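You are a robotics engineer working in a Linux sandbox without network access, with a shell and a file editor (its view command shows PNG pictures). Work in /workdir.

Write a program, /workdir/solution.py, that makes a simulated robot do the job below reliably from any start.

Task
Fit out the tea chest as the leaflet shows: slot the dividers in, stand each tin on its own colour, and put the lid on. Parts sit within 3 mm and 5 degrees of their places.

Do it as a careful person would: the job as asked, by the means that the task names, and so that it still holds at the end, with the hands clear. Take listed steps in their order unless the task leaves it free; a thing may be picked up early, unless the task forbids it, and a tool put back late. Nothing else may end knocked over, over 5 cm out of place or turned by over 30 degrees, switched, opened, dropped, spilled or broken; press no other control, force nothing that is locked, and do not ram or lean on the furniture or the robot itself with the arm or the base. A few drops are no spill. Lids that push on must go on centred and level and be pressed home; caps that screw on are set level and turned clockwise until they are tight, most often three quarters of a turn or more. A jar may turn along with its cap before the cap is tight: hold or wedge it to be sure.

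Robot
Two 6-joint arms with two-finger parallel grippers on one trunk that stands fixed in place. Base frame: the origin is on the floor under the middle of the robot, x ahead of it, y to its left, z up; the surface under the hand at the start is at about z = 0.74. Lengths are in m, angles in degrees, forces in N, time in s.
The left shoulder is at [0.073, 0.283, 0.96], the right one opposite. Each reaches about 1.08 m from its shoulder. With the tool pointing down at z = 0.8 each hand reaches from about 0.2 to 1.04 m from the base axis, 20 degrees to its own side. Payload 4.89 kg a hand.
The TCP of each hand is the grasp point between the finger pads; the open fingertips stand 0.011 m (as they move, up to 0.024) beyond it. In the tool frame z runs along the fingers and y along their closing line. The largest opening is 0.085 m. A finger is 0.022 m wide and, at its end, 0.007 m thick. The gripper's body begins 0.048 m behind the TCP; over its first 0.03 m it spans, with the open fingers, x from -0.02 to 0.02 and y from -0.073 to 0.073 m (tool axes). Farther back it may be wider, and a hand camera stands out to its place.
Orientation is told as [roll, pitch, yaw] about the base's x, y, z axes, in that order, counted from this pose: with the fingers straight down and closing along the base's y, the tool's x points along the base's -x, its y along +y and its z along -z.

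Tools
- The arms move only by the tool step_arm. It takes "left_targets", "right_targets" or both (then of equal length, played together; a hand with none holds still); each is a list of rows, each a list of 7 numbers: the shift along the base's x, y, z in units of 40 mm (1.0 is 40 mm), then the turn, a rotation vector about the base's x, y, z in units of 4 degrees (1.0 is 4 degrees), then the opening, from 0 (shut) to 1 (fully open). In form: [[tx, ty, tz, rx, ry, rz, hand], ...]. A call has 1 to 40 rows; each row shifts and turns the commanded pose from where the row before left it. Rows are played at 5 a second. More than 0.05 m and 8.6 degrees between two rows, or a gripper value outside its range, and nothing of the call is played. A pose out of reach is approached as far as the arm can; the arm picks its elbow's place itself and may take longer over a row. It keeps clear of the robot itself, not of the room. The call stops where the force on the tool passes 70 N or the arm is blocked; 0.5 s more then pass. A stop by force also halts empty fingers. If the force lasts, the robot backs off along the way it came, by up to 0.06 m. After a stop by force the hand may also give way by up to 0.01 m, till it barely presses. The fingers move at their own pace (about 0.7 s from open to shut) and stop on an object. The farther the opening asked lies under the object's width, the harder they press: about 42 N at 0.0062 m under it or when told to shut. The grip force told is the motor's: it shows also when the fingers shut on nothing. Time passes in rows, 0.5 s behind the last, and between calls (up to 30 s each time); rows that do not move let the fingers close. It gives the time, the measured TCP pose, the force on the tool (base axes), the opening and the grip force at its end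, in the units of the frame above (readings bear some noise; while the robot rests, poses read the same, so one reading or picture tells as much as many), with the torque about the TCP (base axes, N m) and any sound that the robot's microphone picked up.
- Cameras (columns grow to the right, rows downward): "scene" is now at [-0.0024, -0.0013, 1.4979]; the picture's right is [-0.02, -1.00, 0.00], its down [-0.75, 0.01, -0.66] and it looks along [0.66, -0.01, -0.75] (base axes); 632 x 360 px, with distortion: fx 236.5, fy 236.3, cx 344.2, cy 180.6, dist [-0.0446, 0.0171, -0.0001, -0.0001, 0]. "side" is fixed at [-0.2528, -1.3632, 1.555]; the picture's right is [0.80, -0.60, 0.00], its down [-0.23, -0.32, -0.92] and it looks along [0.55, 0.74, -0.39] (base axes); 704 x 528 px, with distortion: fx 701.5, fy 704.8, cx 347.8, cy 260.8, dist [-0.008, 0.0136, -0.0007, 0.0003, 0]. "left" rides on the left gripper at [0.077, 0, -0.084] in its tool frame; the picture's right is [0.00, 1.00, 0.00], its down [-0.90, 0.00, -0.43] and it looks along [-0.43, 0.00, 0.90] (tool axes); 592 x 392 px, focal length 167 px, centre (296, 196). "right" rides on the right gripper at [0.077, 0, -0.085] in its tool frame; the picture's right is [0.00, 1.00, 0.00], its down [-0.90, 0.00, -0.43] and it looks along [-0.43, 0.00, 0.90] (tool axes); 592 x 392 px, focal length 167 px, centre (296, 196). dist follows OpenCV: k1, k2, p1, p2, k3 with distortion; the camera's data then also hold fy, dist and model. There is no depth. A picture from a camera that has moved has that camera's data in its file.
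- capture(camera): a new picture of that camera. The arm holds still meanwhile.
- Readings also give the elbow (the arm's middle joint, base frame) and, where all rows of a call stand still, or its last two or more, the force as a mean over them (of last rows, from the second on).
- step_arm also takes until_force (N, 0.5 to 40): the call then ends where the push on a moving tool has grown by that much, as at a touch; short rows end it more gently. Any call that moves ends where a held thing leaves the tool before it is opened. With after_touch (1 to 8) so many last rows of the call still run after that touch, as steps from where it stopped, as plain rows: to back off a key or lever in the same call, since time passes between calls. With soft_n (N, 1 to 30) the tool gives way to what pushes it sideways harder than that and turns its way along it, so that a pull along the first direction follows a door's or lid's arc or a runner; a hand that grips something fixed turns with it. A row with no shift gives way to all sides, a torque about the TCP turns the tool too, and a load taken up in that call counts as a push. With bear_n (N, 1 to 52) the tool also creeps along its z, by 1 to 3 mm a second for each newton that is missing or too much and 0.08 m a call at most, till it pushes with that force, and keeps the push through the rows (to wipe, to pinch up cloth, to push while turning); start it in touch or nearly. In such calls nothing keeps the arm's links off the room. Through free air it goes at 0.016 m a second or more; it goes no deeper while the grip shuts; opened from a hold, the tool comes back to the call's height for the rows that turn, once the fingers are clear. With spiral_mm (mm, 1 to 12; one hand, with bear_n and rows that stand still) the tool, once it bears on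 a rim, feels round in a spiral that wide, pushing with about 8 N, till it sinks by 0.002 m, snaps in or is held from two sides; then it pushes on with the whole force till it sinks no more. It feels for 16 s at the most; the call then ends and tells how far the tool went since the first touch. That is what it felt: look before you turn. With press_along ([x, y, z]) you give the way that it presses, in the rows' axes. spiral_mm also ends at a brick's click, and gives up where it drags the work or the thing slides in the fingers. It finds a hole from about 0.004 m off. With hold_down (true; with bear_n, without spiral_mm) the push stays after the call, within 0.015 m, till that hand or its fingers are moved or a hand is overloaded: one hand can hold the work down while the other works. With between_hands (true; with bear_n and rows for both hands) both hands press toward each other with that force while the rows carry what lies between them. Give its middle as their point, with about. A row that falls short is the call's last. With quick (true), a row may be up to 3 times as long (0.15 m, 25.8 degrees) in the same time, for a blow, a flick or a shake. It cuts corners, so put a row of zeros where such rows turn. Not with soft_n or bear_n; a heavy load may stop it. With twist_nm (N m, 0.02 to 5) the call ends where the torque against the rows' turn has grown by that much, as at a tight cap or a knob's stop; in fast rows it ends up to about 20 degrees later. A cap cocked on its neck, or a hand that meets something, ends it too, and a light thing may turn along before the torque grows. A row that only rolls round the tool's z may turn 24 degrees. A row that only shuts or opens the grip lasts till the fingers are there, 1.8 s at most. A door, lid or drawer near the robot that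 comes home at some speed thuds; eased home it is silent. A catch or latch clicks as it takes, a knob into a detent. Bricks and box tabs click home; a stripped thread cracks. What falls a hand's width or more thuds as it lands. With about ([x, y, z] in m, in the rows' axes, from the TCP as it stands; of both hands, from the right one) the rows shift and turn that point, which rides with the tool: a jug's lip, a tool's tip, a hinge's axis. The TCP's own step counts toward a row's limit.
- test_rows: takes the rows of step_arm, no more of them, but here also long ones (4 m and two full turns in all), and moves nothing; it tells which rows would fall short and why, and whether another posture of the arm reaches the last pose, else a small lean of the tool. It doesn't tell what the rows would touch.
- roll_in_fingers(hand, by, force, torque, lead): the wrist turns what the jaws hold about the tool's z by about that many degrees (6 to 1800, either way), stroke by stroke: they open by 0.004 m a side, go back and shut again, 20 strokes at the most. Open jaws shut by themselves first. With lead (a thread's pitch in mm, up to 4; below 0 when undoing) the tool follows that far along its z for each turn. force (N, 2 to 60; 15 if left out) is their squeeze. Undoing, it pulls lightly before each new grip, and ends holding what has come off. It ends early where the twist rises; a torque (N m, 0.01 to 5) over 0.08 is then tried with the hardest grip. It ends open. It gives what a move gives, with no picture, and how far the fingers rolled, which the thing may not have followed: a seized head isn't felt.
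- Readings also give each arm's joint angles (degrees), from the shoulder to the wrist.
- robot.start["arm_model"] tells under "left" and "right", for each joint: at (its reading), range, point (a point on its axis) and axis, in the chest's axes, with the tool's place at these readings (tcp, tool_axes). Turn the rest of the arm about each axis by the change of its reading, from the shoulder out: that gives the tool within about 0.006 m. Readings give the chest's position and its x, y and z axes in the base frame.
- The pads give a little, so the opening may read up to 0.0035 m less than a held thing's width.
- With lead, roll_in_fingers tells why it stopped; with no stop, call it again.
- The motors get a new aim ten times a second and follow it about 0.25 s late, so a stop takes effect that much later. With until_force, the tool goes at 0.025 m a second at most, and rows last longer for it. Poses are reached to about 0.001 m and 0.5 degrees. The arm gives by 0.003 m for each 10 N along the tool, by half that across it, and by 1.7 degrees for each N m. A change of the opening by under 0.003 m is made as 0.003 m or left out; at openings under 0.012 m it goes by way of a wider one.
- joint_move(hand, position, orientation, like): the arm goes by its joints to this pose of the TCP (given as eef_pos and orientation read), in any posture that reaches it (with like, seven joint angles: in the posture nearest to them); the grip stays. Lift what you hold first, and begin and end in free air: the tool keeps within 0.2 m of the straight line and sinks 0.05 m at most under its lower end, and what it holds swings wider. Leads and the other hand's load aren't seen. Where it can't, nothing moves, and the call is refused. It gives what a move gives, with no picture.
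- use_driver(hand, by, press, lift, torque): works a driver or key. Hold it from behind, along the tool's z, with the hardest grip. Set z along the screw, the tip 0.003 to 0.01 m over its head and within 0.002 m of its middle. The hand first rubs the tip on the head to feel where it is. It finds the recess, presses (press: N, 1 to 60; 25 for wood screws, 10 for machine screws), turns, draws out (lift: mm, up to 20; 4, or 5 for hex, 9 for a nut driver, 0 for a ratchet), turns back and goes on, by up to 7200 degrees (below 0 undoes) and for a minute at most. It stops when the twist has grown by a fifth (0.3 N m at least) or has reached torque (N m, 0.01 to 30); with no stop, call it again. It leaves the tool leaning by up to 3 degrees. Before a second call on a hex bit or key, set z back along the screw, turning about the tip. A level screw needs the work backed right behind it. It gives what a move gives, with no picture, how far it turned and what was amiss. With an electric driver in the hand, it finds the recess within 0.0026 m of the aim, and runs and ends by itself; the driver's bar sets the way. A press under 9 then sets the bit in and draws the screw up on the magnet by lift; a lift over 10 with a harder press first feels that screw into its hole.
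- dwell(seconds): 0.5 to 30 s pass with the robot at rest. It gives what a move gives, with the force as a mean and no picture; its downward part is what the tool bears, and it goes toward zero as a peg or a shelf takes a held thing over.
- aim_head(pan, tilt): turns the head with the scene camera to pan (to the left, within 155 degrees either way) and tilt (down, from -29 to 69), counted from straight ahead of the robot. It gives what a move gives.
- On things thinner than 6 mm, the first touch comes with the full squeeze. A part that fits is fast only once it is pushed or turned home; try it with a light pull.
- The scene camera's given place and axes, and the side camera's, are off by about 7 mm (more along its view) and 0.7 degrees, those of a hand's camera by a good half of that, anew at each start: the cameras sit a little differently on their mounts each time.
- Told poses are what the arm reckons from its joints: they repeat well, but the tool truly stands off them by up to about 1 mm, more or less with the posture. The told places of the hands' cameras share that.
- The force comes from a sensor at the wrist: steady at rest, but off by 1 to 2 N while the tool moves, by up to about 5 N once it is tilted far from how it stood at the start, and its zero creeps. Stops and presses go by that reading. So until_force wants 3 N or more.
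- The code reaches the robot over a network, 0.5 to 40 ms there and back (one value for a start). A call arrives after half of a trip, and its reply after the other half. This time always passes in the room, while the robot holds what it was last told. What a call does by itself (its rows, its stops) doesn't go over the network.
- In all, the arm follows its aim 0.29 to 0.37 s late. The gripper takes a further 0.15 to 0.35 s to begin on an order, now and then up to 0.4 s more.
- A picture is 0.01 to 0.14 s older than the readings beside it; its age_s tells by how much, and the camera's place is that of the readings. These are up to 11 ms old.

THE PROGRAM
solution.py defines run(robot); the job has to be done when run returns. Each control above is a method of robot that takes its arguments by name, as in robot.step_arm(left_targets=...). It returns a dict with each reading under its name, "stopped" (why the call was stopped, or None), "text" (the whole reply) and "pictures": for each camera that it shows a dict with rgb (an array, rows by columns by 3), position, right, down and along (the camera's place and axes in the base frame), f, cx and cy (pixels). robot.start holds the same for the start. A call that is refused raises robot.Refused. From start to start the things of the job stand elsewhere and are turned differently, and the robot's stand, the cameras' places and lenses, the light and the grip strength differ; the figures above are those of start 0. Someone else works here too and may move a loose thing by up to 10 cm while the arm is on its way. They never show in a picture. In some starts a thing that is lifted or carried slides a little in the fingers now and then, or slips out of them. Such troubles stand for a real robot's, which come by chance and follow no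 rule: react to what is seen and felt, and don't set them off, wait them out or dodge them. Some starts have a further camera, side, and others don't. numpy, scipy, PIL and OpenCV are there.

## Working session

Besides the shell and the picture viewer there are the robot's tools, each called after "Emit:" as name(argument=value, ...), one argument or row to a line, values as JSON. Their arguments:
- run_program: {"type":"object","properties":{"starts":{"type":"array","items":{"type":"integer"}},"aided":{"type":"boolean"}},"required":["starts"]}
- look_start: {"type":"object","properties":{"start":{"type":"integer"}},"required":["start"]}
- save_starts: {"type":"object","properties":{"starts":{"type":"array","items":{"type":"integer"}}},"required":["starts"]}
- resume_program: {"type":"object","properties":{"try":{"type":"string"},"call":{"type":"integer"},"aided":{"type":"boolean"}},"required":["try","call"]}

Start 0 reads:
time_s: 0.0
left_eef_pos: [0.6413, 0.3398, 0.9903]
left_orientation: [0.0, 0.0, 0.0]
left_wrist_force: [0.0, 0.0, 0.0]
left_wrist_torque: [0.0, 0.0, 0.0]
left_width: 0.0851
left_gripper_force: 0.1
left_joint angles: [-5.4, 14.3, 0.0, 96.6, 110.9, 90.0, -5.3]
left_elbow: [0.1652, 0.4228, 1.372]
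right_eef_pos: [0.6246, -0.2004, 0.9873]
right_orientation: [0.0, 0.1, 0.0]
right_wrist_force: [0.0, 0.0, 0.0]
right_wrist_torque: [0.0, 0.0, 0.0]
right_width: 0.0851
right_gripper_force: 0.0
right_joint angles: [8.5, 17.0, 0.0, 93.5, 110.4, 90.0, 8.5]
right_elbow: [0.1821, -0.3951, 1.3673]
chest position: [-0.0002, -0.0001, 0.9601]
chest axes: [[1.0, 0.0, 0.0], [0.0, 1.0, 0.0], [0.0, 0.0, 1.0]]
head pan, tilt: [-0.9, 48.6]
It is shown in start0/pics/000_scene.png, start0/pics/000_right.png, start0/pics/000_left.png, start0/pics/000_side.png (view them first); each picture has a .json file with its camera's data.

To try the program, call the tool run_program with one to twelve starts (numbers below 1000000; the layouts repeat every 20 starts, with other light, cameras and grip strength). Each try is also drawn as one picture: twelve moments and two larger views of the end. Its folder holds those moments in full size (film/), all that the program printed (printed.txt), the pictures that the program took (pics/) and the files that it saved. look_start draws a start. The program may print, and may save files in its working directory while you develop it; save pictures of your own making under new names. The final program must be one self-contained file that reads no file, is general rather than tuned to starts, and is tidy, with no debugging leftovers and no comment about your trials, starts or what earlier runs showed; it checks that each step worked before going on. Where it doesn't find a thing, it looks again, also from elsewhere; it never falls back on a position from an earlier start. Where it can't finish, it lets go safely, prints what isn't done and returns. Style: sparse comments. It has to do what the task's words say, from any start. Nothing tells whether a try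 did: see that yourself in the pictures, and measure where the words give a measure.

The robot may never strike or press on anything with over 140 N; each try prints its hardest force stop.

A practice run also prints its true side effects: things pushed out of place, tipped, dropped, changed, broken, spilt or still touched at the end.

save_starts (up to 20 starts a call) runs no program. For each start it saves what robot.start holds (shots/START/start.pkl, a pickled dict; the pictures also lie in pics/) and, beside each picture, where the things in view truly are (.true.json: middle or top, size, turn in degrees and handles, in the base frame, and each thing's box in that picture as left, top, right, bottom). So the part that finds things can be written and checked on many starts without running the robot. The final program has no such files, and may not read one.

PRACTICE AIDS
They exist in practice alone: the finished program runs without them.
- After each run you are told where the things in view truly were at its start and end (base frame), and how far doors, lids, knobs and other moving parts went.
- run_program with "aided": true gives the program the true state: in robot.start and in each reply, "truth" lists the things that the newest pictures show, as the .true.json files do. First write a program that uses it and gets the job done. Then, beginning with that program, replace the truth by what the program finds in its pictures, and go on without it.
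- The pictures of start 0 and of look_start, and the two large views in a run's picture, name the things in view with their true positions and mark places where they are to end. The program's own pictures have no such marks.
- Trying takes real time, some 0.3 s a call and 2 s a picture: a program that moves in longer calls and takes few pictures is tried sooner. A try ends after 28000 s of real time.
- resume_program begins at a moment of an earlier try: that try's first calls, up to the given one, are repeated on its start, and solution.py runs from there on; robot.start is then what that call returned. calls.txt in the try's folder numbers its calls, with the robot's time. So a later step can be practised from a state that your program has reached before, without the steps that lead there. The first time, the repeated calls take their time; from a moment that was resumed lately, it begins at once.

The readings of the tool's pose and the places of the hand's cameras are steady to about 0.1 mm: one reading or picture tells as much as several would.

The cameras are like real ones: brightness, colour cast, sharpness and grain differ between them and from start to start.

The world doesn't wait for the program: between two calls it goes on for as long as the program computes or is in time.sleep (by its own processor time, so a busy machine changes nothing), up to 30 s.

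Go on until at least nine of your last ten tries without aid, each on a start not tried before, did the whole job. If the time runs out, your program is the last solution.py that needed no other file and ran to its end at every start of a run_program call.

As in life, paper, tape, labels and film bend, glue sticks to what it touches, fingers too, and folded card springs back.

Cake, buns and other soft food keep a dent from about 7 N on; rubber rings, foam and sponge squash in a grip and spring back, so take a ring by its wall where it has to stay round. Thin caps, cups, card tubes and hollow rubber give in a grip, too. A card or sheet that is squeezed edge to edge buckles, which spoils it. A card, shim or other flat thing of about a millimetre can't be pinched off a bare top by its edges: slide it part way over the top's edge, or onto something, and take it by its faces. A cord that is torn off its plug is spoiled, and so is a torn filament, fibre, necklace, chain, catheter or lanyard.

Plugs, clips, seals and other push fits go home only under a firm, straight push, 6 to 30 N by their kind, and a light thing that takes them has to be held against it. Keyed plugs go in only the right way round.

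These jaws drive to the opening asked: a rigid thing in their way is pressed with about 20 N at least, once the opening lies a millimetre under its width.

```bash
cd /workdir; ls -laR . | head -60; nproc; python3 -c "import cv2, numpy, scipy; print(cv2.__version__, numpy.__version__, scipy.__version__)"; cat start0/pics/*.json
```

```text
.:
total 16
drwxr-xr-x  4 agent agent 4096 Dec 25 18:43 .
drwxr-xr-x 22 root  root  4096 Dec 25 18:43 ..
drwxr-xr-x  2 agent agent 4096 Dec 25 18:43 pics
drwxr-xr-x  3 agent agent 4096 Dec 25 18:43 start0

./pics:
total 8
drwxr-xr-x 2 agent agent 4096 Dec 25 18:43 .
drwxr-xr-x 4 agent agent 4096 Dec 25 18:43 ..

./start0:
total 12
drwxr-xr-x 3 agent agent 4096 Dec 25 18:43 .
drwxr-xr-x 4 agent agent 4096 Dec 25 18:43 ..
drwxr-xr-x 2 agent agent 4096 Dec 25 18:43 pics

./start0/pics:
total 1428
drwxr-xr-x 2 agent agent   4096 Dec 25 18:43 .
drwxr-xr-x 3 agent agent   4096 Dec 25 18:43 ..
-rw-r--r-- 1 agent agent    194 Jan  1  1970 000_left.json
-rw-r--r-- 1 agent agent 296187 Jan  1  1970 000_left.png
-rw-r--r-- 1 agent agent    196 Jan  1  1970 000_right.json
-rw-r--r-- 1 agent agent 282649 Jan  1  1970 000_right.png
-rw-r--r-- 1 agent agent    279 Jan  1  1970 000_scene.json
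-rw-r--r-- 1 agent agent 298010 Jan  1  1970 000_scene.png
-rw-r--r-- 1 agent agent    276 Jan  1  1970 000_side.json
-rw-r--r-- 1 agent agent 549940 Jan  1  1970 000_side.png
2
4.12.0 2.3.5 1.16.1
{"position": [0.5644, 0.3391, 1.0751], "right": [0.0003, 1.0, -0.0012], "down": [0.9019, 0.0003, 0.432], "along": [0.432, -0.0011, -0.9019], "f": 166.9, "cx": 296.0, "cy": 196.0, "age_s": 0.088}{"position": [0.5479, -0.2004, 1.0722], "right": [0.0008, 1.0, -0.0009], "down": [0.9032, -0.0003, 0.4292], "along": [0.4292, -0.0012, -0.9032], "f": 166.9, "cx": 296.0, "cy": 196.0, "age_s": 0.1}{"position": [-0.0024, -0.0013, 1.4979], "right": [-0.0158, -0.9999, 0.0], "down": [-0.75, 0.0118, -0.6614], "along": [0.6613, -0.0104, -0.7501], "f": 236.5, "cx": 344.2, "cy": 180.6, "fy": 236.3, "dist": [-0.0446, 0.0171, -0.0001, -0.0001, 0], "model": "radial", "age_s": 0.095}{"position": [-0.2528, -1.3632, 1.555], "right": [0.8033, -0.5956, 0.0], "down": [-0.2348, -0.3167, -0.919], "along": [0.5473, 0.7382, -0.3943], "f": 701.5, "cx": 347.8, "cy": 260.8, "fy": 704.8, "dist": [-0.008, 0.0136, -0.0007, 0.0003, 0], "model": "radial", "age_s": 0.089}
```

View /workdir/start0/pics/000_scene.png

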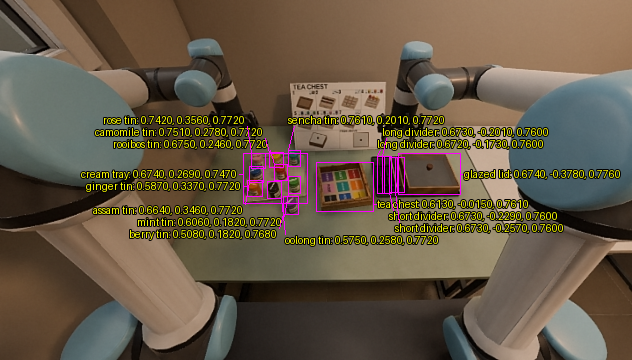

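View /workdir/start0/pics/000_right.png

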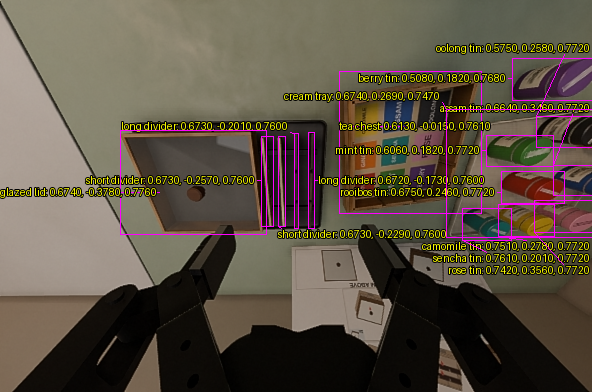

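View /workdir/start0/pics/000_left.png

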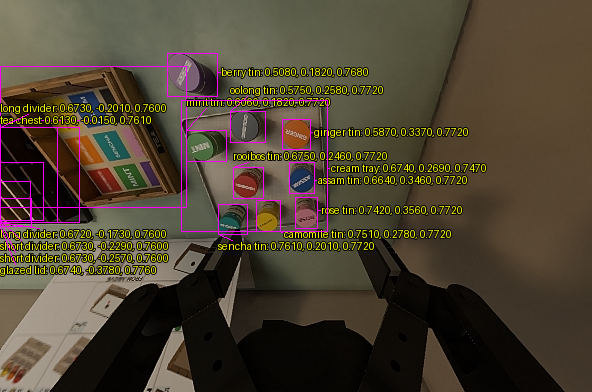

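View /workdir/start0/pics/000_side.png

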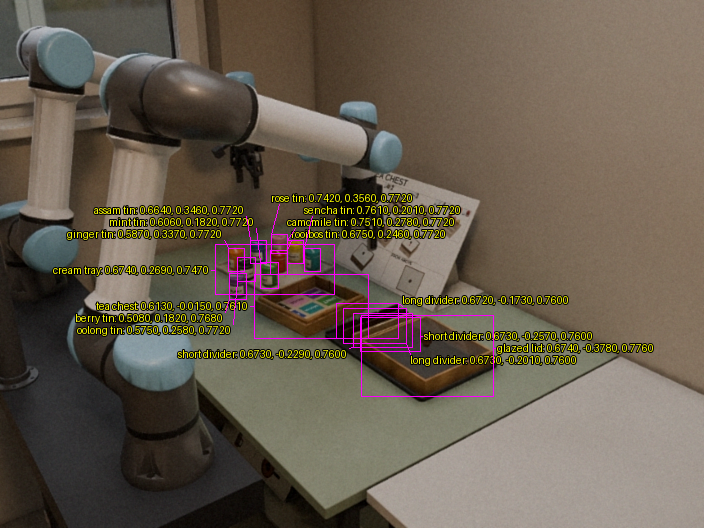

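Emit:
save_starts(
  starts=[0,1,2,3,4,5,6,7,8,9,10,11,12,13,14,15,16,17,18,19],
)

```text
shots/0: start.pkl, pics/000_scene.true.json, pics/000_right.true.json, pics/000_left.true.json, pics/000_side.true.json
shots/1: start.pkl, pics/000_scene.true.json, pics/000_right.true.json, pics/000_left.true.json, pics/000_side.true.json
shots/2: start.pkl, pics/000_scene.true.json, pics/000_right.true.json, pics/000_left.true.json, pics/000_side.true.json
shots/3: start.pkl, pics/000_scene.true.json, pics/000_right.true.json, pics/000_left.true.json, pics/000_side.true.json
shots/4: start.pkl, pics/000_scene.true.json, pics/000_right.true.json, pics/000_left.true.json, pics/000_side.true.json
shots/5: start.pkl, pics/000_scene.true.json, pics/000_right.true.json, pics/000_left.true.json, pics/000_side.true.json
shots/6: start.pkl, pics/000_scene.true.json, pics/000_right.true.json, pics/000_left.true.json, pics/000_side.true.json
shots/7: start.pkl, pics/000_scene.true.json, pics/000_right.true.json, pics/000_left.true.json, pics/000_side.true.json
shots/8: start.pkl, pics/000_scene.true.json, pics/000_right.true.json, pics/000_left.true.json, pics/000_side.true.json
shots/9: start.pkl, pics/000_scene.true.json, pics/000_right.true.json, pics/000_left.true.json, pics/000_side.true.json
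shots/10: start.pkl, pics/000_scene.true.json, pics/000_right.true.json, pics/000_left.true.json, pics/000_side.true.json
shots/11: start.pkl, pics/000_scene.true.json, pics/000_right.true.json, pics/000_left.true.json, pics/000_side.true.json
shots/12: start.pkl, pics/000_scene.true.json, pics/000_right.true.json, pics/000_left.true.json, pics/000_side.true.json
shots/13: start.pkl, pics/000_scene.true.json, pics/000_right.true.json, pics/000_left.true.json, pics/000_side.true.json
shots/14: start.pkl, pics/000_scene.true.json, pics/000_right.true.json, pics/000_left.true.json, pics/000_side.true.json
shots/15: start.pkl, pics/000_scene.true.json, pics/000_right.true.json, pics/000_left.true.json, pics/000_side.true.json
shots/16: start.pkl, pics/000_scene.true.json, pics/000_right.true.json, pics/000_left.true.json, pics/000_side.true.json
shots/17: start.pkl, pics/000_scene.true.json, pics/000_right.true.json, pics/000_left.true.json, pics/000_side.true.json
shots/18: start.pkl, pics/000_scene.true.json, pics/000_right.true.json, pics/000_left.true.json, pics/000_side.true.json
shots/19: start.pkl, pics/000_scene.true.json, pics/000_right.true.json, pics/000_left.true.json, pics/000_side.true.json
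```

```bash
cd /workdir; ls shots/0 shots/0/pics; cat shots/0/pics/000_scene.true.json; python3 -c "
import pickle
s=pickle.load(open('shots/0/start.pkl','rb'))
for k,v in s.items():
    if k=='pictures':
        for c,p in v.items(): print(c,{a:(b if a!='rgb' else b.shape) for a,b in p.items()})
    else: print(k,repr(v))
"
```

```text
shots/0:
pics
start.pkl

shots/0/pics:
000_left.json
000_left.png
000_left.true.json
000_right.json
000_right.png
000_right.true.json
000_scene.json
000_scene.png
000_scene.true.json
000_side.json
000_side.png
000_side.true.json
{"time_s": 0.0, "things": [{"name": "tea chest", "centre": [0.613, -0.015, 0.761], "size": [0.21, 0.198, 0.043], "yaw": -172.0, "tilt": 0, "foot_top_z": [0.74, 0.783], "box": [316, 162, 373, 211]}, {"name": "long divider", "centre": [0.672, -0.173, 0.76], "size": [0.189, 0.004, 0.032], "yaw": 0.0, "tilt": 0, "foot_top_z": [0.744, 0.776], "box": [377, 156, 384, 193]}, {"name": "short divider", "centre": [0.673, -0.229, 0.76], "size": [0.177, 0.004, 0.032], "yaw": 0.0, "tilt": 0, "foot_top_z": [0.744, 0.776], "box": [389, 157, 397, 192]}, {"name": "long divider", "centre": [0.673, -0.201, 0.76], "size": [0.189, 0.004, 0.032], "yaw": 0.0, "tilt": 0, "foot_top_z": [0.744, 0.776], "box": [382, 156, 391, 193]}, {"name": "short divider", "centre": [0.673, -0.257, 0.76], "size": [0.177, 0.004, 0.032], "yaw": 0.0, "tilt": 0, "foot_top_z": [0.744, 0.776], "box": [395, 157, 404, 192]}, {"name": "rooibos tin", "centre": [0.675, 0.246, 0.772], "size": [0.044, 0.044, 0.056], "yaw": -106.0, "tilt": 0, "foot_top_z": [0.744, 0.8], "box": [274, 164, 287, 180]}, {"name": "ginger tin", "centre": [0.587, 0.337, 0.772], "size": [0.044, 0.044, 0.056], "yaw": -108.0, "tilt": 0, "foot_top_z": [0.744, 0.8], "box": [247, 180, 262, 196]},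 {"name": "camomile tin", "centre": [0.751, 0.278, 0.772], "size": [0.044, 0.044, 0.056], "yaw": -57.0, "tilt": 0, "foot_top_z": [0.744, 0.8], "box": [269, 152, 283, 167]}, {"name": "mint tin", "centre": [0.606, 0.182, 0.772], "size": [0.044, 0.044, 0.056], "yaw": -74.0, "tilt": 0, "foot_top_z": [0.744, 0.8], "box": [288, 176, 300, 193]}, {"name": "sencha tin", "centre": [0.761, 0.201, 0.772], "size": [0.044, 0.044, 0.056], "yaw": -108.0, "tilt": 0, "foot_top_z": [0.744, 0.8], "box": [288, 150, 300, 166]}, {"name": "assam tin", "centre": [0.664, 0.346, 0.772], "size": [0.044, 0.044, 0.056], "yaw": -57.0, "tilt": 0, "foot_top_z": [0.744, 0.8], "box": [249, 166, 263, 182]}, {"name": "berry tin", "centre": [0.508, 0.182, 0.768], "size": [0.044, 0.044, 0.056], "yaw": -42.0, "tilt": 0, "foot_top_z": [0.74, 0.796], "box": [283, 196, 298, 214]}, {"name": "rose tin", "centre": [0.742, 0.356, 0.772], "size": [0.044, 0.044, 0.056], "yaw": -74.0, "tilt": 0, "foot_top_z": [0.744, 0.8], "box": [251, 153, 265, 168]}, {"name": "oolong tin", "centre": [0.575, 0.258, 0.772], "size": [0.044, 0.044, 0.056], "yaw": -16.0, "tilt": 0, "foot_top_z": [0.744, 0.8], "box": [267, 181, 281, 198]}, {"name": "glazed lid", "centre": [0.674, -0.378, 0.776], "size": [0.21, 0.198, 0.064], "yaw": -90.0, "tilt": 0, "foot_top_z": [0.744, 0.808], "box": [398, 153, 460, 194]}, {"name": "cream tray", "centre": [0.674, 0.269, 0.747], "size": [0.25, 0.25, 0.014], "yaw": -83.0, "tilt": 0, "foot_top_z": [0.74, 0.754], "box": [243, 153, 307, 203]}]}stopped None
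text 'time_s: 0.0\nleft_eef_pos: [0.6413, 0.3398, 0.9903]\nleft_orientation: [0.0, 0.0, 0.0]\nleft_wrist_force: [0.0, 0.0, 0.0]\nleft_wrist_torque: [0.0, 0.0, 0.0]\nleft_width: 0.0851\nleft_gripper_force: 0.1\nleft_joint angles: [-5.4, 14.3, 0.0, 96.6, 110.9, 90.0, -5.3]\nleft_elbow: [0.1652, 0.4228, 1.372]\nright_eef_pos: [0.6246, -0.2004, 0.9873]\nright_orientation: [0.0, 0.1, 0.0]\nright_wrist_force: [0.0, 0.0, 0.0]\nright_wrist_torque: [0.0, 0.0, 0.0]\nright_width: 0.0851\nright_gripper_force: 0.0\nright_joint angles: [8.5, 17.0, 0.0, 93.5, 110.4, 90.0, 8.5]\nright_elbow: [0.1821, -0.3951, 1.3673]\nchest position: [-0.0002, -0.0001, 0.9601]\nchest axes: [[1.0, 0.0, 0.0], [0.0, 1.0, 0.0], [0.0, 0.0, 1.0]]\nhead pan, tilt: [-0.9, 48.6]'
time_s 0.0
left_eef_pos [0.6413, 0.3398, 0.9903]
left_orientation [0.0, 0.0, 0.0]
left_wrist_force [0.0, 0.0, 0.0]
left_wrist_torque [0.0, 0.0, 0.0]
left_width 0.0851
left_gripper_force 0.1
left_joint angles [-5.4, 14.3, 0.0, 96.6, 110.9, 90.0, -5.3]
left_elbow [0.1652, 0.4228, 1.372]
right_eef_pos [0.6246, -0.2004, 0.9873]
right_orientation [0.0, 0.1, 0.0]
right_wrist_force [0.0, 0.0, 0.0]
right_wrist_torque [0.0, 0.0, 0.0]
right_width 0.0851
right_gripper_force 0.0
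right_joint angles [8.5, 17.0, 0.0, 93.5, 110.4, 90.0, 8.5]
right_elbow [0.1821, -0.3951, 1.3673]
chest position [-0.0002, -0.0001, 0.9601]
chest axes [[1.0, 0.0, 0.0], [0.0, 1.0, 0.0], [0.0, 0.0, 1.0]]
head pan, tilt [-0.9, 48.6]
scene {'position': array([-2.4000e-03, -1.3000e-03,  1.4979e+00]), 'right': array([-0.0158, -0.9999,  0.    ]), 'down': array([-0.75  ,  0.0118, -0.6614]), 'along': array([ 0.6613, -0.0104, -0.7501]), 'f': 236.5, 'cx': 344.2, 'cy': 180.6, 'fy': 236.3, 'dist': array([-0.0446,  0.0171, -0.0001, -0.0001,  0.    ]), 'model': 'radial', 'age_s': 0.095, 'rgb': (360, 632, 3)}
right {'position': array([ 0.5479, -0.2004,  1.0722]), 'right': array([ 8.e-04,  1.e+00, -9.e-04]), 'down': array([ 9.032e-01, -3.000e-04,  4.292e-01]), 'along': array([ 0.4292, -0.0012, -0.9032]), 'f': 166.9, 'cx': 296.0, 'cy': 196.0, 'age_s': 0.1, 'rgb': (392, 592, 3)}
left {'position': array([0.5644, 0.3391, 1.0751]), 'right': array([ 3.0e-04,  1.0e+00, -1.2e-03]), 'down': array([9.019e-01, 3.000e-04, 4.320e-01]), 'along': array([ 0.432 , -0.0011, -0.9019]), 'f': 166.9, 'cx': 296.0, 'cy': 196.0, 'age_s': 0.088, 'rgb': (392, 592, 3)}
side {'position': array([-0.2528, -1.3632,  1.555 ]), 'right': array([ 0.8033, -0.5956,  0.    ]), 'down': array([-0.2348, -0.3167, -0.919 ]), 'along': array([ 0.5473,  0.7382, -0.3943]), 'f': 701.5, 'cx': 347.8, 'cy': 260.8, 'fy': 704.8, 'dist': array([-0.008 ,  0.0136, -0.0007,  0.0003,  0.    ]), 'model': 'radial', 'age_s': 0.089, 'rgb': (528, 704, 3)}
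arm_model {'left': {'at': [-5.37, 14.27, 0.0, 96.61, 110.92, 89.98, -5.34], 'range': [[-170.0, 170.0], [-95.0, 112.0], [0.0, 0.0], [2.0, 164.0], [-66.0, 273.0], [-170.0, 170.0], [-175.0, 175.0]], 'point': [[0.06, 0.42, 0.0], [0.0729, 0.2826, 0.0], [0.0729, 0.2826, 0.0], [0.165, 0.4228, 0.4119], [0.5296, 0.4571, 0.2722], [0.5415, 0.3306, 0.2722], [0.6411, 0.34, 0.1722]], 'axis': [[0.0, 0.0, -1.0], [-0.0935, 0.9956, 0.0], [0.0, 0.0, 0.0], [-0.0935, 0.9956, 0.0], [0.0935, -0.9956, 0.0], [0.9956, 0.0935, 0.0007], [-0.0007, 0.0003, 1.0]], 'slides': [False, False, False, False, False, False, False], 'tcp': [0.6412, 0.3399, 0.0302], 'tool_axes': [[-1.0, -0.0005, -0.0007], [-0.0005, 1.0, -0.0003], [0.0007, -0.0003, -1.0]]}, 'right': {'at': [8.47, 16.96, 0.0, 93.49, 110.36, 89.98, 8.47], 'range': [[-170.0, 170.0], [-95.0, 112.0], [0.0, 0.0], [2.0, 164.0], [-66.0, 273.0], [-170.0, 170.0], [-175.0, 175.0]], 'point': [[0.06, -0.42, 0.0], [0.0397, -0.2835, 0.0], [0.0397, -0.2835, 0.0], [0.1816, -0.3948, 0.4065], [0.5449, -0.3407, 0.2695], [0.5262, -0.2151, 0.2695], [0.625, -0.2004, 0.1694]], 'axis': [[0.0, 0.0, 1.0], [-0.1472, 0.9891, 0.0], [0.0, 0.0, 0.0], [-0.1472, 0.9891, 0.0], [0.1472, -0.9891, 0.0], [-0.9891, -0.1472, 0.0016], [-0.0017, 0.0, -1.0]], 'slides': [False, False, False, False, False, False, False], 'tcp': [0.6247, -0.2004, 0.0273], 'tool_axes': [[-1.0, 0.0, 0.0017], [0.0, 1.0, 0.0], [-0.0017, 0.0, -1.0]]}}
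```

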